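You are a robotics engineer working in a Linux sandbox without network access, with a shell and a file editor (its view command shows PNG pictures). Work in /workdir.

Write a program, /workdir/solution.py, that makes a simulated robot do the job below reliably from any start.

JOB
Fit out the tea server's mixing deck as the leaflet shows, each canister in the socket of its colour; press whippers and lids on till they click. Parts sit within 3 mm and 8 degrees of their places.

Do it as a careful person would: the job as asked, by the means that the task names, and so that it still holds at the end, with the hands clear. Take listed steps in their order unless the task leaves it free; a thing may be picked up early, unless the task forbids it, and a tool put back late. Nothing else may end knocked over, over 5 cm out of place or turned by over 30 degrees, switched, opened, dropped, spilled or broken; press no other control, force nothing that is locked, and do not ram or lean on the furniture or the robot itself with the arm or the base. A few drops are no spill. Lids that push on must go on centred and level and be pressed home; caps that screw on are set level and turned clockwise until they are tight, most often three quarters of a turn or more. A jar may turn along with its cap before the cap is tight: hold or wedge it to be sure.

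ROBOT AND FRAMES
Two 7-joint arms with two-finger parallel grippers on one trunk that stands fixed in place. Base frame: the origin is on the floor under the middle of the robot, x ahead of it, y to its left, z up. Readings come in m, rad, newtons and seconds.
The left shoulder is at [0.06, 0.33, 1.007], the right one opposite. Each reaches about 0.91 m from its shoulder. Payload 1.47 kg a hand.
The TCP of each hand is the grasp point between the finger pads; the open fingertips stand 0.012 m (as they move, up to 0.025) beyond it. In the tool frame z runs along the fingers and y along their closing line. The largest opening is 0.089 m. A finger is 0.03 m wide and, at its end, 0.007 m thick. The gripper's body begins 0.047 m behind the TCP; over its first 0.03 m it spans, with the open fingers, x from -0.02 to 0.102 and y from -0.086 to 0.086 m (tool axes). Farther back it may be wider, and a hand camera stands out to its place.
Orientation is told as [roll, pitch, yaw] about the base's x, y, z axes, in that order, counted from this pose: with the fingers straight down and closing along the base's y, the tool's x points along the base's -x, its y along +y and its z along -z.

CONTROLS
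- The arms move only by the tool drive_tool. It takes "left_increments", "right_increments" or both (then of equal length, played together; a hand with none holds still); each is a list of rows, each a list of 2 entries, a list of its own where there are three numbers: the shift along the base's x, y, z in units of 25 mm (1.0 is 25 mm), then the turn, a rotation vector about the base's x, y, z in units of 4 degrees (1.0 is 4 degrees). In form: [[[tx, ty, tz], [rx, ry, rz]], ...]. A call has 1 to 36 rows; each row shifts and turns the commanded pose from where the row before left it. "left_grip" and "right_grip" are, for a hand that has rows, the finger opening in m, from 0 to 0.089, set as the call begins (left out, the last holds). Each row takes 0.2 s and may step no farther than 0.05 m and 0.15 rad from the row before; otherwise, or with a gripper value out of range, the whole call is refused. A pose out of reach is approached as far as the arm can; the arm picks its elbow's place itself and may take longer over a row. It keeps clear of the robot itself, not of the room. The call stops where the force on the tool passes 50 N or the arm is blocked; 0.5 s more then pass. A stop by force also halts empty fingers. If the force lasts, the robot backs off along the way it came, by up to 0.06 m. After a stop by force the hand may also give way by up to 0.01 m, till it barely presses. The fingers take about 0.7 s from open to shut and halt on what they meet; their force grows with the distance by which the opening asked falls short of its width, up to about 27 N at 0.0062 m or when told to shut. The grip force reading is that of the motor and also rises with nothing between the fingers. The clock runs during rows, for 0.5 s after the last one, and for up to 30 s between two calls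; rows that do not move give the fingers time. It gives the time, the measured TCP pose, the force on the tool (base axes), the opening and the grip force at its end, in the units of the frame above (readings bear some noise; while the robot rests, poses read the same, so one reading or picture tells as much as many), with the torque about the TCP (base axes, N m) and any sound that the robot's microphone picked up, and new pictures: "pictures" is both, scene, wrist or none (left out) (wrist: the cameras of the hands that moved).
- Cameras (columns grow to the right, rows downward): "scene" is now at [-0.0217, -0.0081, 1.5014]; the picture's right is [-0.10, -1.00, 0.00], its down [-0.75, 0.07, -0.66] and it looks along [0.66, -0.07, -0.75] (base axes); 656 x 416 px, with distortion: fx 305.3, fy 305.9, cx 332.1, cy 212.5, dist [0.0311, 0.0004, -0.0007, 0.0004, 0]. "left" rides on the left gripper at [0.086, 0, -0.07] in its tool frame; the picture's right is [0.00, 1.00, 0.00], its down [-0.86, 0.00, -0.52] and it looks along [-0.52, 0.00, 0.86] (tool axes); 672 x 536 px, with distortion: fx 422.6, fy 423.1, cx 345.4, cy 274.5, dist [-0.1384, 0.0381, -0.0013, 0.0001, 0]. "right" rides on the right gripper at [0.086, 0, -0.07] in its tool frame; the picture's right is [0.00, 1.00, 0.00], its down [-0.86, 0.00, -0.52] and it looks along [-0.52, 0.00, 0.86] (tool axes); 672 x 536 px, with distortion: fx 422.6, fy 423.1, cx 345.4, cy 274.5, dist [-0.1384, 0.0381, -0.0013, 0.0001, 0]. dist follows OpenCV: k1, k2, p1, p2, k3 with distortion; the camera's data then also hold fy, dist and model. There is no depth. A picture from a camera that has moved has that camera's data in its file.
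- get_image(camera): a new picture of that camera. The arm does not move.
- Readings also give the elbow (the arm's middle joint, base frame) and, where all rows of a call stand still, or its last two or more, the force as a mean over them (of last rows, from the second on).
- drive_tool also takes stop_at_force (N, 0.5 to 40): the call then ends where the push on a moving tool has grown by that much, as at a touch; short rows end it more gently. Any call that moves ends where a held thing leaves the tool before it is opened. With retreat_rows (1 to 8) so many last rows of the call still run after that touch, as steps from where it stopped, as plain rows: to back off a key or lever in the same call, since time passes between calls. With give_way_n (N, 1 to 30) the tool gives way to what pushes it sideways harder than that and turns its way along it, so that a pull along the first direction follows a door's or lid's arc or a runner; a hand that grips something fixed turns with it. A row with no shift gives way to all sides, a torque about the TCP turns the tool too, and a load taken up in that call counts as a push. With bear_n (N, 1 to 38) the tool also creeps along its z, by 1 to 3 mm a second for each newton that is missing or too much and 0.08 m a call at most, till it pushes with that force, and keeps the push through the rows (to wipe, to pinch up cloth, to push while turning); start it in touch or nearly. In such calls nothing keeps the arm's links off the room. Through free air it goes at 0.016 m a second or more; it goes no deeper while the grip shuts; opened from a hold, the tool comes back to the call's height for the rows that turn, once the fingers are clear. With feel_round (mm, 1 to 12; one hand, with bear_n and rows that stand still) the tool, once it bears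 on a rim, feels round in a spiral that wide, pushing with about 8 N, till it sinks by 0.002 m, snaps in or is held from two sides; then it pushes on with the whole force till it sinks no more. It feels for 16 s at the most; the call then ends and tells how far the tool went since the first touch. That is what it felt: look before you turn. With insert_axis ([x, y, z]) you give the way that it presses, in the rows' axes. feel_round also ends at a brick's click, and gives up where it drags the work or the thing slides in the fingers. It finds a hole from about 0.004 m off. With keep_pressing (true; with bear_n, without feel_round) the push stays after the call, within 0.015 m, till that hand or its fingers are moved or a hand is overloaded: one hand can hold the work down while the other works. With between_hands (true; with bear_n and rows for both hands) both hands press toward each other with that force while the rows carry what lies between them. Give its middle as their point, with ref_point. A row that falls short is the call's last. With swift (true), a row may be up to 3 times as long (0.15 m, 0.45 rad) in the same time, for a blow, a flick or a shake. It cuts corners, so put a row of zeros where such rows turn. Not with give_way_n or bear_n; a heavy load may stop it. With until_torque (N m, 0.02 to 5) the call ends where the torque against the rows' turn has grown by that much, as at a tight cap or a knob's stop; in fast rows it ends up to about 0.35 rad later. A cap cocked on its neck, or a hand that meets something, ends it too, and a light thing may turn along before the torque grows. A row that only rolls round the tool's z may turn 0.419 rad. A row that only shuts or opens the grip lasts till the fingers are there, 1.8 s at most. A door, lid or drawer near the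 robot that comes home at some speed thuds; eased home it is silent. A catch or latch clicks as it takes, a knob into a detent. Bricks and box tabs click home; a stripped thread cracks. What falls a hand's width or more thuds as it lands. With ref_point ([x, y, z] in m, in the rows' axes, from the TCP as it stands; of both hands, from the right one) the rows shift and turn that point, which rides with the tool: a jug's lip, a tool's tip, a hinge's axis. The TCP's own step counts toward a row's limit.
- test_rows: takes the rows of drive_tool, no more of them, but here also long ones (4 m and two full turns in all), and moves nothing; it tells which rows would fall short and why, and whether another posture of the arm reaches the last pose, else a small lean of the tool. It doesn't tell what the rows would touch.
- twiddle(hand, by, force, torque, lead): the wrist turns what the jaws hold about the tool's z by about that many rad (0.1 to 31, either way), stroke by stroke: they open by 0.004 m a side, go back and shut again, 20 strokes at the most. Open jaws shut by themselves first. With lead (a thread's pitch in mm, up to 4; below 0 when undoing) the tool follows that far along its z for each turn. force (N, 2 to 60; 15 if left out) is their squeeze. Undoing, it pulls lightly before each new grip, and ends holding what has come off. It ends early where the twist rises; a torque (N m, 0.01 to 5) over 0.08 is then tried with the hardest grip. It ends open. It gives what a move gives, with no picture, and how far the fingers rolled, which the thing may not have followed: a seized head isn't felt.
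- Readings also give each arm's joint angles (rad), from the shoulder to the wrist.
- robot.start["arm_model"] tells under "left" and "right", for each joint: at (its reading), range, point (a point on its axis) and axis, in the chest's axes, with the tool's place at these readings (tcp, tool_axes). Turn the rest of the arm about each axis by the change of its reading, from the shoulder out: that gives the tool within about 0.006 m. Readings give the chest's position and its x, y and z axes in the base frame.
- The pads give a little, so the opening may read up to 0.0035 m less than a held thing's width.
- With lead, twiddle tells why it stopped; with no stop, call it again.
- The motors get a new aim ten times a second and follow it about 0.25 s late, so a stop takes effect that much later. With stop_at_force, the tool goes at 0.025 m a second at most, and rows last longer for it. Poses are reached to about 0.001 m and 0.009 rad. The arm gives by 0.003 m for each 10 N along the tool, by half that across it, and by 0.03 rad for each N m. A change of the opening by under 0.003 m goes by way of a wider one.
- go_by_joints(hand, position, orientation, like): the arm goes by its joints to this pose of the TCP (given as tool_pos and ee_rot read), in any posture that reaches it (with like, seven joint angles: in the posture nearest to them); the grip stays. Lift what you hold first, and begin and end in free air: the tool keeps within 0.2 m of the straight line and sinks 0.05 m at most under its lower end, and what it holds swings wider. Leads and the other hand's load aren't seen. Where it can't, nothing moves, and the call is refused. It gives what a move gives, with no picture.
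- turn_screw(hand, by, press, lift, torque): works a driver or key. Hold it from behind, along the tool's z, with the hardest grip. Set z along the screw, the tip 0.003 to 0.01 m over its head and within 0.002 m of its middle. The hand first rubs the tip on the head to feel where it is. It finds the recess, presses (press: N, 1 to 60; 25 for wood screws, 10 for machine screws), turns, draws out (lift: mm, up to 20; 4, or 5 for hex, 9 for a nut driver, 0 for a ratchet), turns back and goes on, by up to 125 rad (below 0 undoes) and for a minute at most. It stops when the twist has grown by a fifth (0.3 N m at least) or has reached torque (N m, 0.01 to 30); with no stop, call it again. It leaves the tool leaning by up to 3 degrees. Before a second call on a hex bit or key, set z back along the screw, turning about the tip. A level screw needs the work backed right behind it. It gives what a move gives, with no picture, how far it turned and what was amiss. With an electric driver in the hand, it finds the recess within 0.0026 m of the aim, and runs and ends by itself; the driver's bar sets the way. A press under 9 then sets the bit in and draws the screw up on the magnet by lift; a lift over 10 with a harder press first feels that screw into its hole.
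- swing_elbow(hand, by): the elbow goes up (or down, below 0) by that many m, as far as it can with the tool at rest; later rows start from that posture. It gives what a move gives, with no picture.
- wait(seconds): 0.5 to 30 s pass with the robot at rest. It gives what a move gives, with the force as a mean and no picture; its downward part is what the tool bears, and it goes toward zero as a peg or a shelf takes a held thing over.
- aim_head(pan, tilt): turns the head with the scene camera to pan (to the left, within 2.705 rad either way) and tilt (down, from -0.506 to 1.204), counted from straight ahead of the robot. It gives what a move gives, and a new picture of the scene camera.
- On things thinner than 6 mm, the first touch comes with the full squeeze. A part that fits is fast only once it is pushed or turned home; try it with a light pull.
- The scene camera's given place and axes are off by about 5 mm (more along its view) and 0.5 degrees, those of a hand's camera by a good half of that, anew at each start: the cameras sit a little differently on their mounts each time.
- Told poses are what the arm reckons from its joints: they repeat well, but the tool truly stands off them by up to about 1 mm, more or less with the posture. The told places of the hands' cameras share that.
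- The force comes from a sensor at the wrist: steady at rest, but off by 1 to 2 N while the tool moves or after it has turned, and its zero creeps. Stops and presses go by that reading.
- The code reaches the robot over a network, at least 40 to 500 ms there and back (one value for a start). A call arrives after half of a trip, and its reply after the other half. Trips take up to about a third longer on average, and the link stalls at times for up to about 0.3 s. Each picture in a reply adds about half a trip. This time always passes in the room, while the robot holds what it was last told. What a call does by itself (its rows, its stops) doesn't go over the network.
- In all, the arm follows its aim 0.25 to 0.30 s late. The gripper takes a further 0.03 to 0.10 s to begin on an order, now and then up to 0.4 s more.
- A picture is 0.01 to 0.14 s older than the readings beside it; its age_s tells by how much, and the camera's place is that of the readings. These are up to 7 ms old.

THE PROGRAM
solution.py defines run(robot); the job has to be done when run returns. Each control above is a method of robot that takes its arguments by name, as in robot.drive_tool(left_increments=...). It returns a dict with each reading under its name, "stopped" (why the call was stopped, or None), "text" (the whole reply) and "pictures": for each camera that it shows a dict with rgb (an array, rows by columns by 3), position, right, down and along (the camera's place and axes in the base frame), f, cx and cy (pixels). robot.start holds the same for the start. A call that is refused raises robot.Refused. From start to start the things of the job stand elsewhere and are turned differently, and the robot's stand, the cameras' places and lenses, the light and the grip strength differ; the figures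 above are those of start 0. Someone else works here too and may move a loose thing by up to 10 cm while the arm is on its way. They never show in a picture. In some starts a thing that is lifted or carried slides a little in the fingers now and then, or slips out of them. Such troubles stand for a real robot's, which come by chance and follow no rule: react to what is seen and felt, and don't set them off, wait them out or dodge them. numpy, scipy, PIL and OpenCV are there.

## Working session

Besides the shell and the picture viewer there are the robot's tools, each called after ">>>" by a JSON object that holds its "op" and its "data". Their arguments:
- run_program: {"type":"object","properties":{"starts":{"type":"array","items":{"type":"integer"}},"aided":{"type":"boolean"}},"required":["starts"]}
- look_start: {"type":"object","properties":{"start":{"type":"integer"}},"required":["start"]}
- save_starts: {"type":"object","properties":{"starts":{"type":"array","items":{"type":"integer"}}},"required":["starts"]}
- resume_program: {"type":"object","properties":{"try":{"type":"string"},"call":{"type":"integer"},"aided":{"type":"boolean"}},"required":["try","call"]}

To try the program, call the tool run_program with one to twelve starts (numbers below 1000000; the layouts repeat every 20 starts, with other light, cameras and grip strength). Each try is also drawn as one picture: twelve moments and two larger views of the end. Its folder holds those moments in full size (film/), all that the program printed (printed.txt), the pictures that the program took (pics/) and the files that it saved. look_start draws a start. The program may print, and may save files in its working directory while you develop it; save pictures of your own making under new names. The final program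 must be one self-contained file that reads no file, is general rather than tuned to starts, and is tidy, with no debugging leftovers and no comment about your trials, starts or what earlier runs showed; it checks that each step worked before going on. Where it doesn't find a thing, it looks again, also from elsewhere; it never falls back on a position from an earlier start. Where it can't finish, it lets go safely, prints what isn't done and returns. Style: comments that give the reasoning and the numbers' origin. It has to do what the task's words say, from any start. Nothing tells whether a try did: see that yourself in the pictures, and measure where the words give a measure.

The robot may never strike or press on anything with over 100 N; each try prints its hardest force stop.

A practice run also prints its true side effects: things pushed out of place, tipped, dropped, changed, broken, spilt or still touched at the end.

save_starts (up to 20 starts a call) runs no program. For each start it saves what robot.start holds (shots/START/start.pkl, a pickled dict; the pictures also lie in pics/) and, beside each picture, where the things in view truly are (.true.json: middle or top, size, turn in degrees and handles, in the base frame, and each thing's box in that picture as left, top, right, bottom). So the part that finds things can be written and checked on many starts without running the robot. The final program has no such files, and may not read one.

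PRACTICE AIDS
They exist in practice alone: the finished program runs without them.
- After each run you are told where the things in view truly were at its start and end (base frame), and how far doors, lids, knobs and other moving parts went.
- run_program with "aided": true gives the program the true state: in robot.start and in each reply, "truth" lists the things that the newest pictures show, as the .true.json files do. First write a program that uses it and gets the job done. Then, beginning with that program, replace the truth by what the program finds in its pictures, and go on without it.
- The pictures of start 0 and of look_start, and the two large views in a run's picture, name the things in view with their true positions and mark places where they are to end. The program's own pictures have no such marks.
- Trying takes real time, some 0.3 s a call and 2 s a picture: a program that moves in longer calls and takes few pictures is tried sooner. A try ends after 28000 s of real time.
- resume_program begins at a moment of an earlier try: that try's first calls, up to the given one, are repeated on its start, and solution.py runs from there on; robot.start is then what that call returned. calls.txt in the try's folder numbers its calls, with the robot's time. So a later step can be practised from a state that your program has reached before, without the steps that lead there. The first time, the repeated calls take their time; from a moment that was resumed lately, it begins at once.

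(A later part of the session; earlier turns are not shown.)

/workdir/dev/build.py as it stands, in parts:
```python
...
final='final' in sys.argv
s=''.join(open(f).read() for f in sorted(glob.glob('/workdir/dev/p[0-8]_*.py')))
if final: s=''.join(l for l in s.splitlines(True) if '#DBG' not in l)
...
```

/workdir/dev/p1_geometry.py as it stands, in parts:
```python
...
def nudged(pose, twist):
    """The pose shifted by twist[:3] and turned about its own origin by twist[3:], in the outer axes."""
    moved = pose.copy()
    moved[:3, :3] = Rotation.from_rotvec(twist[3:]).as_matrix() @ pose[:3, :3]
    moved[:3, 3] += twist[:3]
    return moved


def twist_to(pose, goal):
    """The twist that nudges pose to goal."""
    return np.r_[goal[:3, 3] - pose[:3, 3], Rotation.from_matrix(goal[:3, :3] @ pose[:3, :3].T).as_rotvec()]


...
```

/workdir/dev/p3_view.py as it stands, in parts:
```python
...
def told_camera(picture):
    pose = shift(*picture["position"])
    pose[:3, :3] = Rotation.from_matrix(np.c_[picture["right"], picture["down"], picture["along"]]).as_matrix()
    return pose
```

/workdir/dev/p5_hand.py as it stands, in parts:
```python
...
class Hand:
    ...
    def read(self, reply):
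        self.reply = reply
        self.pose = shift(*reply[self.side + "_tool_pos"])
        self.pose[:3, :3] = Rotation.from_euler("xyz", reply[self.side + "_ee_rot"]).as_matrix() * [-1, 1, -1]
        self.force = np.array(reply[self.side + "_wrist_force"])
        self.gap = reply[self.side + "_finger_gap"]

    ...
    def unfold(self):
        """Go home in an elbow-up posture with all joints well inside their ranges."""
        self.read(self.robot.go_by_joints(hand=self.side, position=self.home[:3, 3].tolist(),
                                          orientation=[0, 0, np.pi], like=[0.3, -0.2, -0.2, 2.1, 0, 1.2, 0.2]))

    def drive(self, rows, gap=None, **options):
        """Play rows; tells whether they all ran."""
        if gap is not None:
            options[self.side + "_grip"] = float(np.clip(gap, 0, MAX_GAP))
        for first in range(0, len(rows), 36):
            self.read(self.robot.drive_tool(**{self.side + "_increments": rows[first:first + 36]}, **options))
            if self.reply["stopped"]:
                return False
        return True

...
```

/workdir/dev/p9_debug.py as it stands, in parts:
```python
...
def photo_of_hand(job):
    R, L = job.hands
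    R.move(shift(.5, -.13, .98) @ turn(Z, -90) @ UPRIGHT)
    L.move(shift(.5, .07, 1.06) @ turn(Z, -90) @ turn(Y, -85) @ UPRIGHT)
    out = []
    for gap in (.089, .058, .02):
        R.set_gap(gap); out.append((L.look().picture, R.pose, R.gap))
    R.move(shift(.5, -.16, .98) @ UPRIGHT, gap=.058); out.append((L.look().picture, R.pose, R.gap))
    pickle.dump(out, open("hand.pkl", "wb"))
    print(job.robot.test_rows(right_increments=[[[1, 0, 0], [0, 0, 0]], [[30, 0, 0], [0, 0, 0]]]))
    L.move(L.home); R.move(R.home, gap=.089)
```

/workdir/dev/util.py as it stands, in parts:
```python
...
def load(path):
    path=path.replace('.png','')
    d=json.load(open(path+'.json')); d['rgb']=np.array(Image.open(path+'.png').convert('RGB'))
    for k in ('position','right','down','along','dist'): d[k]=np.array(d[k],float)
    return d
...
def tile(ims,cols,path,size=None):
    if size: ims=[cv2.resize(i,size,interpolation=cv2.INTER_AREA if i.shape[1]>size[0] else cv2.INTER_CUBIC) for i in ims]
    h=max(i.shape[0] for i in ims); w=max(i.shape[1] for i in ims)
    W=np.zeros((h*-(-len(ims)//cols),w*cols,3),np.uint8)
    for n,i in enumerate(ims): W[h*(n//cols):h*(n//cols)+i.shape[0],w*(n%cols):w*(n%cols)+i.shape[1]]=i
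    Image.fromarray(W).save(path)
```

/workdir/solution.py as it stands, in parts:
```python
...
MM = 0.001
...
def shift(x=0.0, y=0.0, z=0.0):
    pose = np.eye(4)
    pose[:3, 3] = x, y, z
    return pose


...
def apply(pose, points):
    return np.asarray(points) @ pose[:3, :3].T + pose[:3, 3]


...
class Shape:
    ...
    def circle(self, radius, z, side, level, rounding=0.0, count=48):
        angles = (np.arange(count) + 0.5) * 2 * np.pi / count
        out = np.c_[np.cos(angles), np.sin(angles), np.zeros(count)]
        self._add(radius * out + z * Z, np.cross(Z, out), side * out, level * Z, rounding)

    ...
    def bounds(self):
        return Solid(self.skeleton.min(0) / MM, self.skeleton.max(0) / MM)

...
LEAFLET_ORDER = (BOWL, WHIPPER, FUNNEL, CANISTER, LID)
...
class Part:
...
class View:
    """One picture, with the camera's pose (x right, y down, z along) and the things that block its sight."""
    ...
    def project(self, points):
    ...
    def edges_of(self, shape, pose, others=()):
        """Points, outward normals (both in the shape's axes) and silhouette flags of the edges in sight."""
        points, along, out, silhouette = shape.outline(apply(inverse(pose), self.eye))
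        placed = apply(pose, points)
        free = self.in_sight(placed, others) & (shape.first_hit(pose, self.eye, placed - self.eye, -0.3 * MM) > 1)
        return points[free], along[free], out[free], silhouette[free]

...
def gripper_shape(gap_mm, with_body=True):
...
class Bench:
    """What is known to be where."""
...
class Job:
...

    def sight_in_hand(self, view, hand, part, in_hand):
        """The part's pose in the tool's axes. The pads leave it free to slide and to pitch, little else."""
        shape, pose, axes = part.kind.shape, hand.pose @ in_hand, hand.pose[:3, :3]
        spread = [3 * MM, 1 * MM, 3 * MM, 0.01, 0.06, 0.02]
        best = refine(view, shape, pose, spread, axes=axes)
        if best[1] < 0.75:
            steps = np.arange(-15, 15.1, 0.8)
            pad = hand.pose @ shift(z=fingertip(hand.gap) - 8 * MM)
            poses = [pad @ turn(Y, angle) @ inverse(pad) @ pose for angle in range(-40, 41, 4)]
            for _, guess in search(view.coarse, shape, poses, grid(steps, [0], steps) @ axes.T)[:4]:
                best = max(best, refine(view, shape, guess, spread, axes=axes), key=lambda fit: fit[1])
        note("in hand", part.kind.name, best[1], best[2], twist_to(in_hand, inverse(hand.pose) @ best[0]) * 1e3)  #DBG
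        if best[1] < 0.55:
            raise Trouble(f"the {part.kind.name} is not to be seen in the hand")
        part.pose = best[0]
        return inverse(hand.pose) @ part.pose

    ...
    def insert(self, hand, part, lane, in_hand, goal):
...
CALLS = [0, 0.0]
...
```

```bash
cd /workdir/runs/008_start1; head -c 900 printed.txt; echo; cut -c1-200 log.txt
```

```text
{'stopped': None, 'text': 'right hand would fall short: row 2 (row 2: the arm is stretched; short by 0.55 m and 0.0 rad; no clear posture reaches the last pose from here)', 'right hand would fall short': 'row 2 (row 2: the arm is stretched; short by 0.55 m and 0.0 rad; no clear posture reaches the last pose from here)', 'truth': [{'name': 'mixing deck', 'centre': [0.691, -0.016, 0.77], 'size': [0.24, 0.17, 0.04], 'yaw': -91.0, 'tilt': 0, 'foot_top_z': [0.75, 0.79]}, {'name': 'mixing bowl', 'centre': [0.566, -0.186, 0.767], 'size': [0.054, 0.072, 0.034], 'yaw': -91.0, 'tilt': 0, 'foot_top_z': [0.75, 0.784]}, {'name': 'blue funnel', 'centre': [0.659, -0.188, 0.76], 'size': [0.054, 0.054, 0.02], 'yaw': -91.0, 'tilt': 0, 'foot_top_z': [0.75, 0.77]}, {'name': 'green canister', 'centre': [0.594, 0.236, 0.791], 'size': [0.048, 0.109, 0.082], 'yaw': -91.0, 'tilt': 0, 'foot_top_z': [0.75, 0.832]}
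 18    36 deck 0.91 <687.9 -16.0 751.9 y-1.1 l0.1>
 20    40 deck 0.95 <688.2 -17.6 752.1 y-1.1 l0.3>
 22    43 deck 0.94 <688.6 -16.0 753.0 y-1.1 l0.1>
 24    46 deck 0.89 <689.6 -14.7 752.2 y-1.1 l0.2>
 26    49 deck 0.91 <687.8 -15.3 751.4 y-1.1 l0.1>
 26    49 calib left [0.7 -2.2 1.0 0.5 -0.9 0.1 2.1 -0.5 -1.2 0.4 -2.1 -0.5] rms 0.22
 29    56 deck 0.95 <689.4 -16.3 751.1 y-1.1 l0.1>
 31    59 deck 0.93 <689.8 -15.9 750.4 y-1.1 l0.1>
 33    62 deck 0.94 <690.3 -16.0 750.8 y-1.1 l0.0>
 35    66 deck 0.85 <690.1 -16.8 750.9 y-1.1 l0.2>
 37    69 deck 0.96 <689.7 -17.4 751.1 y-1.2 l0.1>
 37    69 calib right [0.4 -0.3 1.0 2.2 -1.6 2.8 1.0 -0.1 -1.3 0.3 -2.3 -3.3] rms 0.21
 37    69 == bowl 0 right 0.96 76.00 <573.5 -186.5 784.9 h14 t10> <653.7 62.0 804.7 h14 t10>
 39    71 resight bowl 0.91 145 [0.6 -0.1 0.0 0.0 -0.0 42.3]
 41    74 at grip [0.0 -0.6 -0.5 1.8 1.0 0.4]
 45    77 resight bowl 0.86 138 [-0.0 -0.1 -0.1 0.0 -0.0 -52.4]
 46    79 grip 53.60 22.10 [-0.3 -0.1 0.1]
 48    83 in hand bowl 0.80 135 [-0.5 -0.5 1.2 -1.4 4.8 -1.0]
 48    83 seat 0.97 357 [-0.4 0.1 0.0 0.0 -0.0 0.1]
 49    84 ready [-0.9 0.4 0.1 -7.9 -2.5 5.0]
 52    87 settled [-0.3 0.8 -0.1 0.8 -4.1 4.4] [-0.1 0.0 -0.2]
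 53    90 touch [0.3 0.3 3.0 -2.7 3.5 5.3] [-0.2 -0.3 -0.2] ["right joints allow a turn about the tool's z of: [2.967, -3.665]", "stopped in row 13 (right hand): the force on the tool changed by as mu
 56    92 resight bowl 0.95 128 [0.7 0.4 0.0 -0.0 0.0 50.4]
 56    92 == bowl 1 right 0.82 76.00 <572.5 -268.1 784.9 h-1 t10> <651.9 -15.5 804.7 h-1 t10>
 58    95 resight bowl 0.94 145 [0.0 -0.3 0.0 0.0 0.0 51.8]
 60    98 at grip [0.9 0.0 0.9 5.0 -1.4 0.6]
 64   101 resight bowl 0.86 138 [0.2 -0.1 -0.1 0.0 -0.0 -52.4]
 65   103 grip 54.10 22.10 [0.0 0.0 0.1]
 67   107 in hand bowl 0.81 136 [-0.9 -0.5 0.3 4.5 0.1 3.2]
 67   107 seat 0.98 473 [-0.3 -0.1 -0.2 0.0 -0.0 0.0]
 68   108 ready [0.1 -0.3 0.1 -5.0 -2.0 5.2]
 71   110 settled [-0.5 0.3 0.5 4.0 -3.7 4.7] [0.2 0.0 -0.2]
 72   114 touch [-0.1 0.1 0.0 3.0 1.9 2.5] [-0.9 -0.2 1.7] ["right joints allow a turn about the tool's z of: [2.967, -4.014]"]
 75   116 resight bowl 1.00 129 [0.2 0.2 0.1 -0.0 0.0 1.5]
 75   116 == bowl 2 right 0.83 76.00 <571.5 -350.1 784.9 h-1 t10> <650.2 -93.5 804.7 h-1 t10>
 77   119 resight bowl 0.90 145 [-0.3 -0.2 -0.0 0.0 0.0 54.5]
 79   122 at grip [-0.1 0.3 0.4 -4.7 -5.7 -4.4]
 83   125 resight bowl 0.78 138 [-0.0 -0.3 -0.0 0.0 -0.0 -52.4]
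 84   127 grip 54.10 21.90 [0.2 0.0 0.1]
 86   131 in hand bowl 0.77 135 [-0.5 -0.4 0.1 -0.5 1.2 -0.4]
 86   131 seat 0.95 337 [0.3 0.0 0.1 -0.0 -0.0 -0.4]
 87   132 ready [-0.6 -0.3 0.1 0.7 -2.8 0.5]
 90   134 settled [-0.4 -0.2 -0.5 2.6 -1.7 0.8] [0.0 0.2 -0.1]
 91   138 touch [0.7 0.2 -0.4 -0.6 1.8 -0.5] [-1.4 -0.8 3.0] ["right joints allow a turn about the tool's z of: [3.142, -4.014]"]
 94   140 resight bowl 0.98 125 [0.7 0.4 0.0 0.0 0.0 -51.1]
 94   140 == whipper 0 right 0.82 35.00 <727.8 -189.0 795.8 h-1 t10> <653.0 62.5 820.6 h-1 t10>
 96   142 resight whipper 0.91 108 [0.4 -0.4 -0.0 0.0 0.0 -0.0]
 98   146 at grip [-0.1 0.5 -0.5 -2.9 0.5 1.6]
102   149 resight whipper 0.94 108 [0.2 0.3 -0.0 0.0 0.0 -0.0]
103   150 grip 13.30 22.10 [0.1 0.0 0.1]
105   154 in hand whipper 0.67 70 [0.2 -0.2 -1.0 -1.6 -25.2 -1.2]
105   154 seat 0.95 389 [-0.5 0.4 -0.1 0.0 -0.0 0.2]
107   156 in hand whipper 0.79 73 [-2.6 0.5 3.6 -3.0 46.2 -2.0]
107   156 seat 0.96 340 [-0.5 0.1 -0.2 0.0 -0.0 -0.1]
109   158 in hand whipper 0.76 75 [0.6 0.1 -0.0 -3.1 -1.3 -1.9]
109   158 seat 0.94 360 [-0.1 -0.0 -0.0 0.0 -0.0 -0.1]
110   159 ready [0.6 -0.4 0.6 -1.6 -2.3 0.0]
113   162 settled [0.7 0.2 0.5 7.3 -2.4 -0.6] [0.0 0.0 -0.3]
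114   165 touch [-0.4 0.4 10.2 -5.3 2.4 0.9] [-0.6 0.1 0.4] ["right joints allow a turn about the tool's z of: [2.618, -4.014]", "stopped in row 14 (right hand): the force on the tool changed by as mu
115   169 press 8 [-1.5 0.0 -1.6 3.4 -8.7 0.3] [-0.7 0.0 0.3] ["right joints allow a turn about the tool's z of: [2.618, -4.014]", 'heard: snap', "stopped in row 17 (right hand): the force on the tool
116   172 press 14 [-1.4 0.1 -1.6 -0.4 -0.7 -6.3] [-1.6 -0.5 0.3] ["right joints allow a turn about the tool's z of: [2.618, -4.014]", "stopped in row 10 (right hand): the force on the tool changed by
117   175 press 22 [-1.0 0.3 -1.6 -2.4 3.3 2.4] [-12.0 -6.4 14.2] ["right joints allow a turn about the tool's z of: [2.618, -4.014]"]
118   178 press 30 [2.4 0.1 -6.8 1.5 -6.7 2.0] [-10.0 -6.8 18.5] ["right joints allow a turn about the tool's z of: [2.618, -4.014]"]
121   180 resight whipper 0.81 79 [-0.6 0.4 0.0 0.0 -0.0 -0.0]
121   180 == whipper 1 right 0.83 35.00 <726.8 -271.0 795.8 h-1 t10> <651.3 -15.5 820.6 h-1 t10>
123   184 resight whipper 0.90 108 [-0.0 -0.0 -0.0 0.0 0.0 -0.0]
125   187 at grip [0.8 -0.4 -0.2 -6.8 5.6 -1.1]
129   189 resight whipper 0.94 108 [-0.3 -0.3 0.0 0.0 0.0 -0.0]
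130   191 grip 12.80 21.50 [0.0 -0.2 0.0]
132   196 in hand whipper 0.75 71 [-0.8 -0.4 0.8 -1.3 19.5 -0.8]
132   196 seat 0.95 504 [0.2 0.1 -0.0 0.0 -0.0 -1.1]
133   197 ready [1.0 0.3 0.0 0.5 0.4 8.8]
136   200 settled [-0.4 0.0 0.1 -0.5 0.5 -0.3] [0.0 0.1 0.2]
137   204 touch [0.0 0.6 11.4 -1.5 -0.4 0.0] [-0.4 -0.3 0.1] ["right joints allow a turn about the tool's z of: [2.967, -4.014]", "stopped in row 14 (right hand): the force on the tool changed by as m
138   208 press 8 [-0.7 0.2 -0.0 -0.5 -2.4 -0.8] [-0.4 0.0 0.4] ["right joints allow a turn about the tool's z of: [2.967, -4.014]", 'heard: snap', "stopped in row 17 (right hand): the force on the to
139   210 press 14 [-0.7 0.2 -0.0 -0.5 -0.4 0.2] [-0.1 -0.2 0.1] ["right joints allow a turn about the tool's z of: [2.967, -4.014]", "stopped in row 9 (right hand): the force on the tool changed by a
140   213 press 22 [0.1 0.4 -0.9 -0.5 -0.4 0.2] [-11.5 -5.9 16.4] ["right joints allow a turn about the tool's z of: [2.967, -4.014]"]
141   216 press 30 [2.7 0.4 -6.0 1.4 -7.5 -1.5] [-9.5 -6.5 21.8] ["right joints allow a turn about the tool's z of: [2.967, -4.014]"]
144   219 resight whipper 0.78 73 [0.1 0.4 0.0 -0.0 0.0 -0.0]
144   219 == whipper 2 right 0.84 35.00 <725.8 -353.0 795.8 h-1 t10> <649.6 -93.5 820.6 h-1 t10>
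146   223 resight whipper 0.93 108 [-0.4 -0.3 -0.0 0.0 0.0 -0.0]
148   226 at grip [-0.1 0.6 0.6 3.9 -1.6 -2.2]
152   229 resight whipper 0.91 108 [-0.1 0.2 -0.0 0.0 0.0 -0.0]
153   230 grip 12.80 21.70 [-0.1 0.0 -0.2]
155   235 in hand whipper 0.73 70 [-0.1 -1.0 -0.5 -0.9 -7.0 -0.7]
155   235 seat 0.97 436 [1.1 0.5 -0.0 -0.0 -0.0 -1.6]
157   236 in hand whipper 0.77 73 [0.4 0.8 0.1 2.1 1.6 1.6]
157   236 seat 0.97 375 [0.9 0.3 -0.1 -0.0 -0.0 -1.9]
158   238 ready [0.1 0.5 -0.0 -3.2 1.7 -0.2]
161   240 settled [-0.4 0.5 0.3 -2.2 1.7 -0.0] [-0.1 -0.3 -0.3]
162   245 touch [0.4 -0.0 1.4 2.2 -1.7 0.0] [1.2 0.7 -1.5] ["right joints allow a turn about the tool's z of: [3.142, -4.014]", 'heard: snap', "stopped in row 18 (right hand): the force on the tool ch
163   247 press 8 [0.5 0.2 1.3 -3.7 -1.6 0.9] [-0.4 -0.5 0.2] ["right joints allow a turn about the tool's z of: [3.142, -4.014]", "stopped in row 7 (right hand): the force on the tool changed by as m
164   249 press 14 [0.5 0.1 1.3 -1.7 -1.6 1.2] [-0.1 -0.1 0.3] ["right joints allow a turn about the tool's z of: [3.142, -4.014]", "stopped in row 10 (right hand): the force on the tool changed by as
165   253 press 22 [1.4 0.1 -0.2 0.3 -1.7 -2.4] [-7.9 -4.5 17.9] ["right joints allow a turn about the tool's z of: [3.142, -4.014]"]
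166   256 press 30 [3.1 0.1 -5.1 2.1 -8.7 -2.0] [-8.4 -5.5 26.6] ["right joints allow a turn about the tool's z of: [3.142, -4.014]"]
169   259 resight whipper 0.83 82 [-0.4 0.3 0.0 0.0 -0.0 0.0]
169   259 == funnel 0 right 0.79 76.00 <657.1 -188.0 780.9 h-1 t10> <653.5 62.8 828.7 h2 t10>
171   262 resight funnel 0.98 150 [0.5 0.1 -0.0 0.0 0.0 -0.0]
173   264 at grip [-0.4 0.0 0.8 -5.1 -6.4 4.3]
177   267 resight funnel 0.98 150 [0.0 0.1 -0.1 0.0 -0.0 -0.0]
178   269 grip 54.10 21.60 [0.0 -0.3 0.0]
180   273 in hand funnel 0.90 146 [-0.2 -0.6 -0.2 0.1 0.2 0.1]
180   273 seat 0.90 92 [1.4 0.0 0.2 0.0 0.0 -0.4]
181   274 ready [0.2 0.7 1.2 -2.1 0.1 -0.0]
184   277 settled [0.1 0.5 -0.4 -1.9 -6.9 0.0] [-0.2 -0.2 -0.2]
185   280 touch [-0.5 -0.1 -0.5 2.1 -2.1 0.0] [0.2 0.0 0.4] ["right joints allow a turn about the tool's z of: [2.618, -4.014]", "stopped in row 11 (right hand): the force on the tool changed by as mu
188   282 resight funnel 0.96 145 [-0.4 -0.5 0.0 0.0 0.0 0.0]
188   282 == funnel 1 right 0.80 76.00 <656.1 -270.0 780.9 h-1 t10> <651.4 -15.4 828.5 h-1 t10>
190   286 resight funnel 0.99 150 [0.1 -0.1 -0.0 0.0 -0.0 -0.0]
192   288 at grip [0.0 0.8 0.7 3.0 0.4 -5.4]
196   291 resight funnel 0.97 150 [-0.1 0.1 -0.1 0.0 -0.0 -0.0]
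197   293 grip 54.10 22.10 [0.1 -0.1 -0.1]
199   297 in hand funnel 0.87 148 [-0.1 -0.2 -0.0 2.1 -0.8 1.5]
199   297 seat 0.90 91 [1.9 0.4 0.0 -0.0 -0.0 -0.0]
200   298 ready [0.1 -0.5 -0.6 -4.3 -0.7 -0.3]
203   301 settled [-0.1 -0.4 -0.3 1.6 -2.8 -1.3] [0.1 0.0 -0.2]
204   304 touch [0.3 0.7 -0.2 1.3 0.7 3.8] [-0.6 -0.3 3.0] ["right joints allow a turn about the tool's z of: [2.967, -4.014]"]
207   306 resight funnel 0.95 145 [0.2 0.6 0.0 -0.0 0.0 0.0]
207   306 == funnel 2 right 0.82 76.00 <655.1 -352.0 780.9 h-1 t10> <650.7 -93.0 828.8 h-4 t10>
209   310 resight funnel 0.99 150 [-0.4 0.2 -0.0 0.0 -0.0 -0.0]
211   313 at grip [-0.8 -0.0 0.4 6.9 0.4 -5.7]
215   316 resight funnel 0.98 150 [-0.3 -0.0 -0.0 -0.0 -0.0 -0.0]
216   318 grip 54.10 23.00 [0.0 -0.1 -0.2]
218   322 in hand funnel 0.87 148 [-0.0 0.0 0.3 -0.7 -0.6 -0.5]
218   322 seat 0.85 87 [0.4 -0.0 0.1 -0.0 0.0 -0.0]
219   324 ready [-0.6 0.2 0.4 4.5 -2.9 1.0]
222   326 settled [0.4 -0.1 -0.3 3.2 7.2 0.7] [0.1 0.0 0.4]
223   330 touch [-0.1 0.0 -0.6 -0.5 3.6 -0.3] [-0.3 0.1 0.3] ["right joints allow a turn about the tool's z of: [3.142, -4.014]", "stopped in row 11 (right hand): the force on the tool changed by as m
226   332 resight funnel 0.91 150 [-0.2 0.1 -0.0 -0.0 -0.0 -0.0]
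226   332 == canister 2 right 0.88 70.00 <617.4 153.6 821.5 h-1 t15> <729.6 -95.3 841.3 h-1 t15>
228   334 resight canister 1.00 270 [-0.2 -0.3 -0.0 0.0 0.0 -3.5]
230   338 at grip [-0.1 0.7 0.5 -6.8 0.4 3.9]
234   341 resight canister 0.90 210 [-0.0 -0.3 0.0 -0.0 0.0 0.6]
235   343 grip 47.90 21.90 [0.1 -0.3 2.0]
237   347 in hand canister 0.93 214 [-0.6 -0.9 0.9 -3.9 0.5 6.2]
237   347 seat 0.95 354 [1.2 0.9 0.1 -0.0 -0.0 -1.5]
238   348 ready [-0.2 0.5 0.0 0.2 1.5 3.0]
241   351 settled [-0.3 0.4 0.6 0.2 2.5 3.0] [0.0 -0.1 -1.5]
242   353 touch [-0.2 0.2 0.3 -0.2 -2.5 6.0] [-0.7 -0.5 1.8] ["right joints allow a turn about the tool's z of: [2.967, -3.84]"]
245   356 resight canister 0.93 251 [0.4 0.5 -0.0 -0.0 0.0 3.2]
245   356 == canister 1 left 1.46 70.00 <620.0 317.6 822.0 h-1 t20> <731.0 -17.3 841.8 h-1 t20>
248   361 resight canister 0.94 272 [-1.1 -0.8 0.0 -0.0 -0.0 0.8]
250   365 at grip [-0.2 0.4 -0.1 -0.1 -4.1 -3.1]
252   366 resight canister 0.84 210 [-0.1 0.2 0.1 0.0 -0.0 -1.2]
253   368 grip 47.90 22.90 [-0.2 0.1 0.0]
255   374 in hand canister 0.85 198 [0.3 0.7 0.0 6.4 -0.8 5.9]
255   374 seat 0.93 282 [0.7 0.8 0.6 0.0 -0.0 1.2]
256   375 ready [-0.5 -0.3 -0.2 -1.5 -3.8 -0.4]
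259   377 settled [0.4 0.8 0.0 7.1 3.1 0.6] [0.4 -0.2 -1.5]
260   380 touch [0.2 0.5 0.2 3.3 -3.2 -0.9] [-0.6 0.7 2.0] ["left joints allow a turn about the tool's z of: [3.84, -2.793]"]
263   382 resight canister 0.87 253 [0.4 0.1 0.0 -0.0 0.0 2.1]
263   382 == canister 0 left 0.66 70.00 <618.8 235.6 820.8 h-1 t10> <733.4 60.7 840.6 h-1 t10>
265   385 resight canister 0.91 268 [-0.6 -0.6 0.0 0.0 0.0 -0.4]
267   388 at grip [0.7 -0.2 0.5 -0.1 -3.5 -5.3]
271   391 resight canister 0.74 208 [0.2 -0.1 0.1 0.0 -0.0 -4.0]
272   392 grip 47.90 22.50 [0.1 -0.1 0.2]
274   397 in hand canister 0.86 197 [0.8 0.0 -0.7 0.1 4.2 0.4]
274   397 seat 0.79 163 [0.4 0.3 0.4 -0.0 -0.0 1.4]
275   398 ready [0.2 -0.7 -0.0 -2.1 0.3 3.0]
278   401 settled [-0.2 -0.4 -0.6 -2.1 -0.7 2.0] [0.1 0.0 -1.5]
279   403 touch [0.7 -0.6 0.7 2.1 -0.3 -2.0] [0.3 0.3 -0.2] ["left joints allow a turn about the tool's z of: [3.665, -2.967]", "stopped in row 8 (left hand): the force on the tool changed by as much 
282   406 resight canister 0.88 251 [0.0 -0.5 0.0 0.0 0.0 1.0]
282   406 == lid 0 left 0.64 70.00 <727.8 233.0 781.8 h-1 t10> <732.3 60.6 878.1 h-1 t10>
284   414 resight lid 0.47 110 [7.5 4.4 -0.0 -0.0 0.0 -6.4]
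287   416 true {'name': 'canister lid', 'centre': [0.786, 0.251, 0.758], 'size': [0.048, 0.058, 0.016], 'yaw': -84.0, 'tilt': 0, 'foot_top_z': [0.75, 0.766]}
287   416 == lid 0 left 0.86 70.00 <728.8 315.0 781.8 h-1 t10> <732.3 60.6 878.1 h-1 t10>
289   423 resight lid 0.85 110 [-0.1 -0.0 -0.0 -0.0 0.0 -4.7]
291   426 at grip [-0.1 -0.1 0.6 -5.0 -5.4 -2.4]
295   428 resight lid 0.94 110 [-0.2 -0.0 -0.1 0.0 -0.0 0.9]
296   430 grip 47.90 21.20 [0.3 0.1 0.1]
298   435 in hand lid 0.78 117 [-5.5 0.4 3.1 -2.5 61.7 11.4]
298   435 seat 0.83 100 [0.4 -0.2 0.1 0.0 -0.0 2.7]
300   437 in hand lid 0.87 92 [3.8 0.7 -1.2 -3.6 -117.0 -3.5]
300   437 seat 0.95 65 [0.1 -0.0 0.2 0.0 -0.0 -3.2]
302   439 in hand lid 0.86 91 [0.1 0.3 -0.3 1.1 3.5 8.0]
302   439 seat 0.84 89 [0.0 -0.0 -0.2 0.0 0.0 3.8]
303   440 ready [0.1 0.0 0.6 6.0 -1.9 7.2]
306   442 settled [-0.1 -0.2 0.1 6.0 -1.9 -1.0] [-0.1 0.3 0.0]
307   445 touch [-0.0 -0.0 -0.9 3.7 1.9 0.1] [0.4 -0.2 0.3] ["left joints allow a turn about the tool's z of: [3.84, -2.967]", "stopped in row 6 (left hand): the force on the tool changed by as much a
308   447 press 8 [0.1 -0.2 -1.1 3.7 2.9 0.1] [-0.1 -0.5 0.4] ["left joints allow a turn about the tool's z of: [3.84, -2.967]", "stopped in row 9 (left hand): the force on the tool changed by as much
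309   450 press 14 [0.3 -0.3 -2.9 -1.2 -5.1 -1.0] [-4.3 1.6 11.1] ["left joints allow a turn about the tool's z of: [3.84, -2.967]", 'heard: snap']
310   453 press 22 [0.8 -0.4 -3.5 -6.0 -11.1 -2.2] [-8.0 2.4 19.6] ["left joints allow a turn about the tool's z of: [3.84, -2.967]"]
311   455 press 30 [1.4 -0.7 -4.4 3.7 -0.1 0.1] [-9.2 2.9 27.1] ["left joints allow a turn about the tool's z of: [3.84, -2.967]"]
314   459 resight lid 0.87 110 [1.3 -0.2 -0.0 -0.0 -0.0 7.6]
314   459 == lid 1 left 1.28 70.00 <783.4 250.7 783.0 h6 t20> <730.9 -16.3 879.4 h-1 t20>
316   469 resight lid 0.85 110 [-0.5 -0.2 0.0 -0.0 -0.0 2.3]
318   473 at grip [-0.4 0.1 -0.4 -5.1 3.4 0.7]
321   474 resight lid 0.96 110 [0.1 0.2 -0.1 0.0 -0.0 0.6]
322   476 grip 47.90 21.30 [0.4 -0.3 1.3]
324   481 in hand lid 0.92 92 [-0.8 0.5 0.9 -3.6 -8.7 2.8]
324   481 seat 0.88 94 [0.1 0.1 -0.2 -0.0 -0.0 4.7]
325   482 ready [-0.3 0.7 -0.9 3.3 -3.8 4.5]
328   485 settled [-0.3 -0.3 -0.5 -4.1 4.3 -4.3] [0.2 0.1 -0.3]
329   487 touch [0.2 0.0 -0.3 -3.3 3.8 -4.5] [0.5 0.1 2.6] ["left joints allow a turn about the tool's z of: [3.84, -2.793]", 'heard: snap']
330   489 press 8 [0.4 0.2 -0.9 -2.4 -1.2 1.9] [0.3 0.6 0.9] ["left joints allow a turn about the tool's z of: [3.84, -2.793]", "stopped in row 10 (left hand): the force on the tool changed by as much
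331   492 press 14 [0.1 0.1 -1.0 -2.5 -6.2 1.9] [-2.7 2.3 12.1] ["left joints allow a turn about the tool's z of: [3.84, -2.793]"]
332   495 press 22 [1.0 -1.1 -2.7 2.0 -15.3 1.6] [-6.7 5.4 20.9] ["left joints allow a turn about the tool's z of: [3.84, -2.793]"]
333   498 press 30 [1.5 -1.1 -3.7 -5.2 -3.2 -3.2] [-4.9 3.4 27.8] ["left joints allow a turn about the tool's z of: [3.84, -2.793]"]
336   501 resight lid 0.85 110 [0.5 -1.1 -0.0 0.0 -0.0 -3.2]
336   501 == lid 2 left 10.27 80.00 <728.0 152.9 780.2 h89 t10> <554.9 128.0 780.0 h44 t10>
338   512 resight lid 0.76 136 [-0.0 -6.1 0.0 -0.0 -0.0 -4.4]
340   515 at grip [-0.7 -0.5 -0.6 3.5 -0.1 -2.6]
344   517 resight lid 0.52 136 [-0.0 -1.8 -0.1 -0.0 0.0 4.7]
347   520 true {'name': 'canister lid', 'centre': [0.729, 0.151, 0.758], 'size': [0.048, 0.058, 0.016], 'yaw': -91.0, 'tilt': 0, 'foot_top_z': [0.75, 0.766]}
347   520 == lid 2 left 10.27 80.00 <729.0 152.9 780.2 h89 t10> <554.9 128.0 780.0 h44 t10>
349   527 resight lid 0.60 136 [-0.9 -5.8 -0.0 -0.0 0.0 -1.6]
352   530 true {'name': 'canister lid', 'centre': [0.729, 0.151, 0.758], 'size': [0.048, 0.058, 0.016], 'yaw': -91.0, 'tilt': 0, 'foot_top_z': [0.75, 0.766]}
352   530 == lid 2 left 10.27 80.00 <729.0 152.9 780.2 h89 t10> <554.9 128.0 780.0 h44 t10>
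354   536 resight lid 0.68 136 [-0.9 -6.0 -0.0 -0.0 -0.0 -5.4]
356   539 at grip [0.1 0.9 -0.1 -0.6 -2.0 6.7]
358   540 resight lid 0.51 136 [0.1 -2.0 -0.0 -0.0 0.0 4.0]
361   542 true {'name': 'canister lid', 'centre': [0.729, 0.151, 0.758], 'size': [0.048, 0.058, 0.016], 'yaw': -91.0, 'tilt': 0, 'foot_top_z': [0.75, 0.766]}
361   542 == lid 2 left 10.27 80.00 <729.0 152.9 780.2 h89 t10> <554.9 128.0 780.0 h44 t10>
363   548 resight lid 0.62 136 [-1.1 -3.7 -0.0 0.0 0.0 4.4]
365   551 at grip [-0.5 0.0 -0.6 0.5 2.9 -0.4]
369   553 resight lid 0.73 136 [0.4 3.9 -0.1 0.0 -0.0 -8.0]
370   555 grip 58.00 22.10 [-0.2 -0.2 2.3]
372   559 in hand lid 0.71 136 [0.2 0.1 -0.1 0.8 3.4 -8.6]
376   563 resight lid 0.49 134 [1.3 0.7 0.0 -0.0 0.0 -2.2]
```

View /workdir/runs/008_start1/film.png

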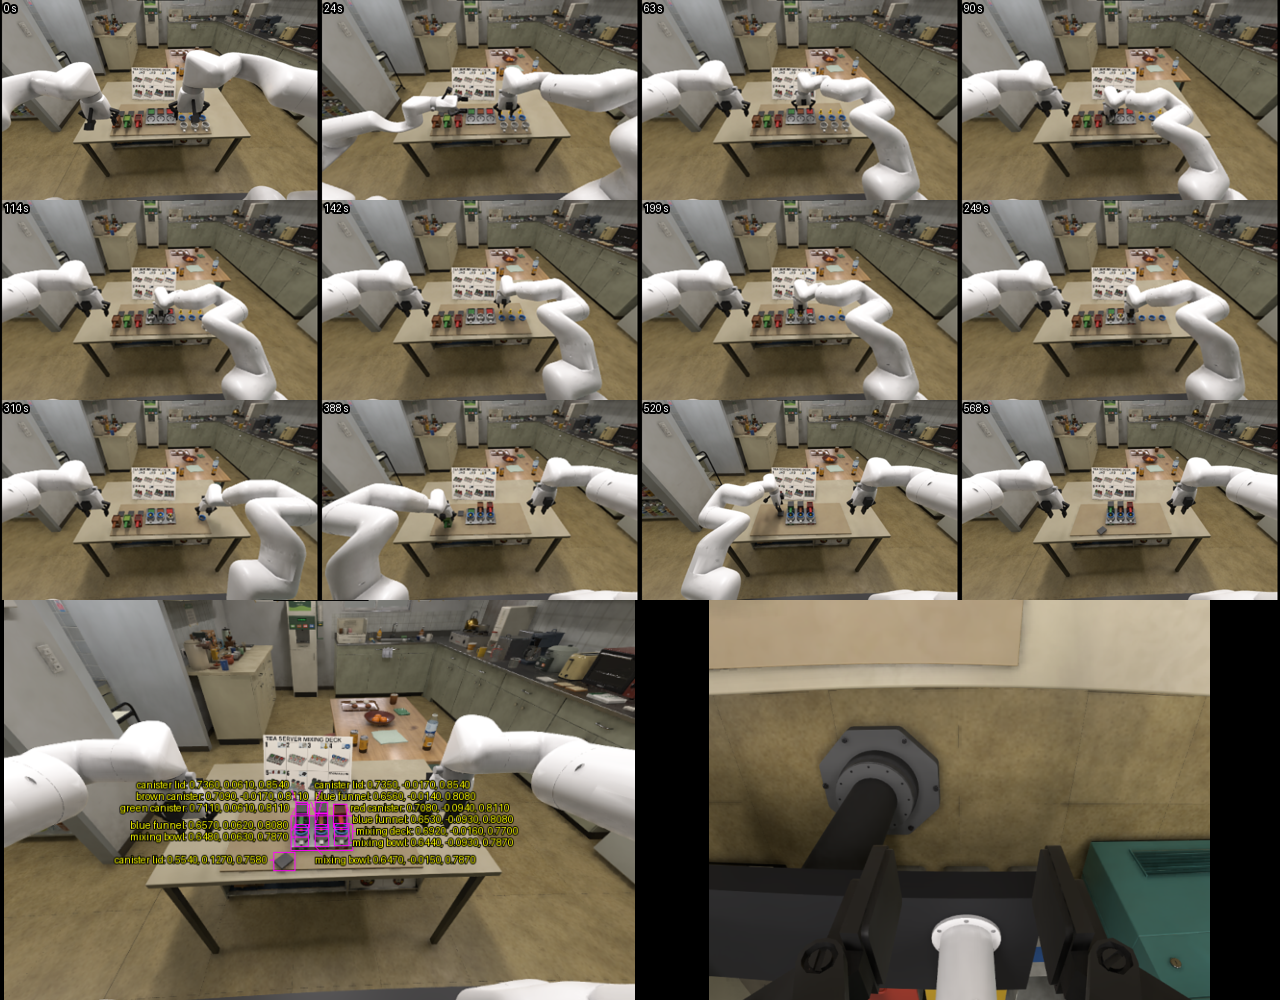

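```bash
cd /workdir/dev; cat > rp.py <<'E'
"""offline helpers: replies of a run, with pictures"""
import pickle, glob, os, numpy as np
from PIL import Image
def replies(run):
    run=glob.glob(f'/workdir/runs/{run:03d}_*')[0] if isinstance(run,int) else run
    f=open(run+'/replies.pkl','rb'); out=[]
    while True:
        try: out.append(pickle.load(f))
        except EOFError: break
    return run,out
class Fake:
    class Refused(Exception): pass
    def __init__(s,run):
        s.dir,s.R=replies(run); s.pics={c:sorted(glob.glob(f'{s.dir}/pics/*_{c}.png')) for c in ('left','right','scene')}; s.n={c:0 for c in s.pics}; s.i=0; s.start=s.next('start')
    def next(s,name):
        n,kw,r=s.R[s.i]; assert n==name,(s.i,n,name); s.i+=1
        for c,p in r['pictures'].items(): p['rgb']=np.array(Image.open(s.pics[c][s.n[c]]).convert('RGB')); p['file']=s.pics[c][s.n[c]]; s.n[c]+=1
        return r
    def __getattr__(s,name): return lambda **kw: s.next(name)
E
cat > t9.py <<'E'
import sys,os; sys.path.insert(0,'/workdir/runs/008_start1'); sys.path.insert(0,'/workdir/dev'); os.makedirs('/tmp/rp',exist_ok=True); os.chdir('/tmp/rp')
import solution as S, pickle, numpy as np
from rp import *
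out=[]
for name in ('resight','sight_in_hand'):
    def wrap(f,name):
        def g(self,view,*a,**k):
            part=[x for x in a if isinstance(x,S.Part)][0]; hand=[h for h in self.hands if view.picture['file'].endswith(h.side+'.png')][0]
            e=dict(call=S.CALLS[0],what=name,pic={k:v for k,v in view.picture.items() if k!='rgb'},cam=view.pose,tool=hand.pose,gap=hand.gap,deck=self.bench.deck,parts=[(p.kind.name,p.pose.copy(),p.lane) for p in self.bench.parts],index=self.bench.parts.index(part),prior=part.pose if name=='resight' else hand.pose@a[2])
            out.append(e); r=f(self,view,*a,**k); e['fit']=part.pose; return r
        return g
    setattr(S.Job,name,wrap(getattr(S.Job,name),name))
S.run(Fake(8))
pickle.dump(out,open('/workdir/runs/008_start1/looks.pkl','wb'))
E
time python3 t9.py | cut -c1-100 | tail -3
cat > lk.py <<'E'
import sys,os; sys.path.insert(0,'/workdir'); sys.path.insert(0,'/workdir/dev'); os.makedirs('/tmp/rp',exist_ok=True); os.chdir('/tmp/rp')
from solution import *
import solution, glob
from util import tile
from PIL import Image
solution.LOG=sys.stdout
K={k.name:k for k in LEAFLET_ORDER}
def looks(run):
    d=glob.glob(f'/workdir/runs/{run:03d}_*')[0]; f=open(d+'/looks.pkl','rb'); out=[]
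    while True:
        try: e=pickle.load(f); out+=e if isinstance(e,list) else [e]
        except EOFError: break
    for e in out:
        if 'file' not in e['pic']: e['pic']['file']=sorted(glob.glob(f"{d}/pics/*_{e['side']}.png"))[e['n']]
    return out
def build(e):
    pic={**e['pic'],'rgb':np.array(Image.open(e['pic']['file']).convert('RGB'))}
    V=View(pic,e['cam'],[(gripper_shape(round(e['gap']/MM),with_body=False),e['tool']@shift(z=MM))] if e['tool'] is not None else [])
    B=Bench(e['deck']); B.parts=[Part(K[p[0]],p[1],lane=p[2]) for p in e['parts']]
    return V,B,B.parts[e['index']] if e.get('index') is not None else None
def draw(V,items,others=(),scale=2,crop=None,gamma=.7):
    im=cv2.resize((255*(V.rgb/255)**gamma).astype(np.uint8),None,fx=scale,fy=scale,interpolation=cv2.INTER_CUBIC)
    for k,(sh,T) in enumerate(items):
        P,A,O,S=V.edges_of(sh,T,[it for j,it in enumerate(items) if j!=k]+list(others))[:4]
        if not len(P): continue
        for p,s in zip(V.project(apply(T,P)),S): cv2.circle(im,tuple(np.round((p+.5)*scale-.5).astype(int)),1,(255,0,255) if s else (0,255,255),-1)
    if crop:
        c=V.project(apply(items[0][1],items[0][0].bounds.middle))*scale; x=int(np.clip(c[0]-crop,0,im.shape[1]-2*crop)); y=int(np.clip(c[1]-crop,0,im.shape[0]-2*crop)); im=im[y:y+2*crop,x:x+2*crop]
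    return np.ascontiguousarray(im)
def label(im,t): cv2.putText(im,str(t),(4,18),0,.6,(255,255,0),2); return im
E
cat > t10.py <<'E'
from lk import *
ims=[]
for e in looks(8):
    if e['call'] in (105,107,298,300,338,344,376,289):
        V,B,p=build(e); ims.append(label(draw(V,[(p.kind.shape,e['fit'])],crop=240,scale=1.6),e['call']))
tile(ims,4,'/workdir/pics/a.png')
E
python3 t10.py
```

```text
Trouble: the lid is no longer there
Trouble: the lid is no longer there
Trouble: the lid is no longer there
real	0m54.299s
user	0m54.933s
sys	0m0.411s
```

View /workdir/pics/a.png

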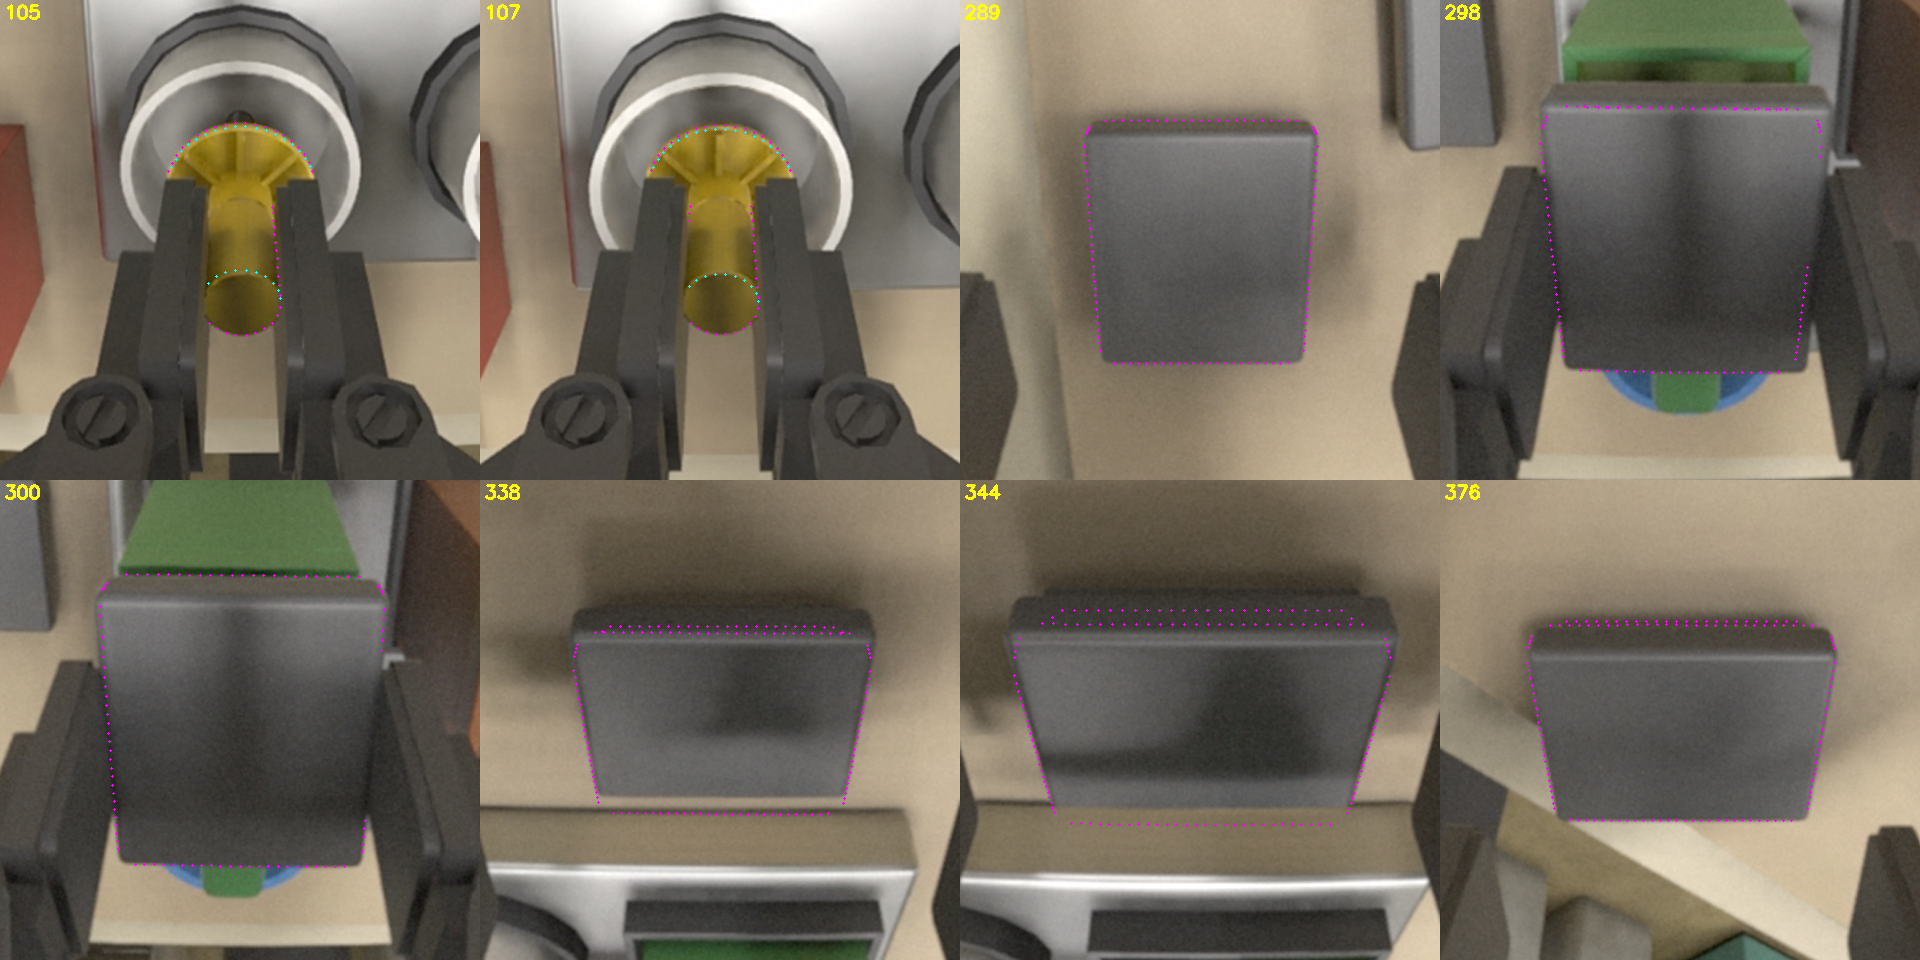

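```bash
cd /workdir/dev; cat > t11.py <<'E'
from lk import *
from rp import replies
d,R=replies(8)
def tp(r,h):
    T=shift(*r[h+'_tool_pos']); T[:3,:3]=Rotation.from_euler('xyz',r[h+'_ee_rot']).as_matrix()*[-1,1,-1]; return T
cmd=None; E=[]
for i,(n,kw,r) in enumerate(R):
    if n=='go_by_joints' and kw['hand']=='right': cmd=tp(r,'right')
    if n=='drive_tool' and 'right_increments' in kw:
        for t,w in kw['right_increments']: cmd=nudged(cmd,np.r_[np.array(t)*.025,np.radians(np.array(w)*4)])
        e=twist_to(cmd,tp(r,'right'))*1e3
        if i<80: print(i,len(kw['right_increments']),e.round(1),'STOP' if r['stopped'] else '')
        if r['stopped']: cmd=tp(r,'right')
print([k for k in R[115][2] if not k.startswith(('left','right_'))], R[115][2].get('heard'), R[115][2]['stopped'])
H=pickle.load(open(d+'/hand.pkl','rb')); ims=[]
for pic,T,gap in H:
    V=View(pic,told_camera(pic)); im=cv2.resize((255*(V.rgb/255)**.6).astype(np.uint8),None,fx=1.4,fy=1.4)
    for p in V.project(apply(T,gripper_shape(round(gap/MM)).skeleton)): cv2.circle(im,tuple(np.round(p*1.4).astype(int)),1,(255,0,255),-1)
    ims.append(im)
tile(ims,2,'/workdir/pics/a.png')
E
python3 t11.py
```

```text
4 13 [-0.3  0.7  0.7 -3.   3.   2.2] 
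6 1 [-0.2  0.4  0.7 -3.   3.   2.2] 
8 1 [-0.2  0.4  0.7 -3.   3.   2.2] 
10 1 [-0.2  0.3  0.7 -3.   3.   2.2] 
12 13 [-0.   0.1  0.1 -5.  -1.   0.6] 
16 6 [-0.9  0.4 -0.6 -5.  -1.  -3. ] 
28 10 [ 1.4 -0.6  0.4  3.2  0.6 -3.2] 
30 8 [ 0.8 -0.4  0.7 -3.2 -1.6  1.7] 
32 10 [ 0.8 -1.2 -0.5 -2.4  1.6 -1.6] 
34 11 [ 0.8  0.1 -0.7 -4.9 -1.7  1.7] 
36 10 [ 0.3  0.4 -0.7  3.5 -1.3 -4.9] 
38 5 [ 0.7 -0.  -0.3  0.6 -1.8 -2.3] 
40 1 [ 0.7 -0.4 -1.  -1.6 -0.8 -2.7] 
41 6 [ 0.7  0.1 -0.5 -3.4 -1.8 -3.1] 
42 1 [ 0.5 -0.5 -0.3 -5.1 -2.8 -3.5] 
43 1 [ 0.4 -0.1 -1.2 -6.9 -3.8 -3.8] 
44 1 [ 0.2 -0.3 -0.7  0.7 -5.2 -4.6] 
46 1 [ 0.8 -0.6 -0.5 -0.7 -0.4 -4.6] 
47 14 [ 0.4 -0.8  0.4 -4.5 -1.5 -0.7] 
49 1 [ 1.3 -1.2  0.2  3.4  1.  -5.7] 
50 1 [ 0.7 -0.8 -0.9  0.7  4.5 -0.4] 
51 1 [ 0.8 -0.5 -0.9 -1.2 -1.1 -3.5] 
52 1 [ 1.1 -1.2 -0.9 -2.   3.  -7.9] 
53 13 [ 1.4 -0.9  4.1 -4.7  6.5 -2.7] STOP
54 1 [-0.6  0.3  0.4 -1.2 -9.8 -0.7] 
55 3 [-0.8  0.7  0.3  0.7 -9.2 -0.3] 
57 9 [-1.   1.2  0.4  6.8 -7.6  6.1] 
59 1 [ 0.1  1.1  0.6  2.1 -6.8 -3.4] 
60 6 [-0.9  1.1 -0.3 -2.8 -5.4 -4.1] 
61 1 [-1.6  0.9 -0.   1.2 -5.8 -3.2] 
62 1 [-1.4 -0.1  0.4  5.1 -4.1 -3.2] 
63 1 [-0.9 -0.4 -0.2  0.1 -2.8 -4.8] 
65 1 [-0.9  0.  -0.   0.1 -2.8 -3.8] 
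66 14 [-0.2  0.7  0.9 -1.6 -9.8  2. ] 
68 1 [-0.3  1.   0.8  3.3 -7.8 -3.1] 
69 1 [-0.5  1.1  0.3 -0.7 -4.1  0.2] 
70 1 [-1.   1.1  0.8  4.5 -9.1  4.1] 
71 1 [-0.5  0.9  0.3  0.5 -5.4 -0.6] 
72 13 [-0.6  1.   2.3  3.5 -3.5  1.9] 
73 1 [-0.5  0.9  0.9  3.4 -1.5  1.9] 
74 3 [-0.4  0.6  1.5  4.5 -3.4  2.1] 
76 9 [ -0.2   1.2   1.6   2.2 -10.1   3.6] 
78 1 [ 0.3  0.4  1.5 -0.3 -6.5 -0.4] 
79 6 [ 0.4  0.1  1.1  4.4 -0.8  4. ] 
['stopped', 'text', 'time_s', "right joints allow a turn about the tool's z of", 'chest position', 'chest axes', 'head pan, tilt', 'heard', 'stopped in row 17 (right hand)', 'truth', 'pictures'] snap stopped in row 17 (right hand): the force on the tool changed by as much as was asked; the commanded pose now lies on the row's line, as far along as the tool got
```

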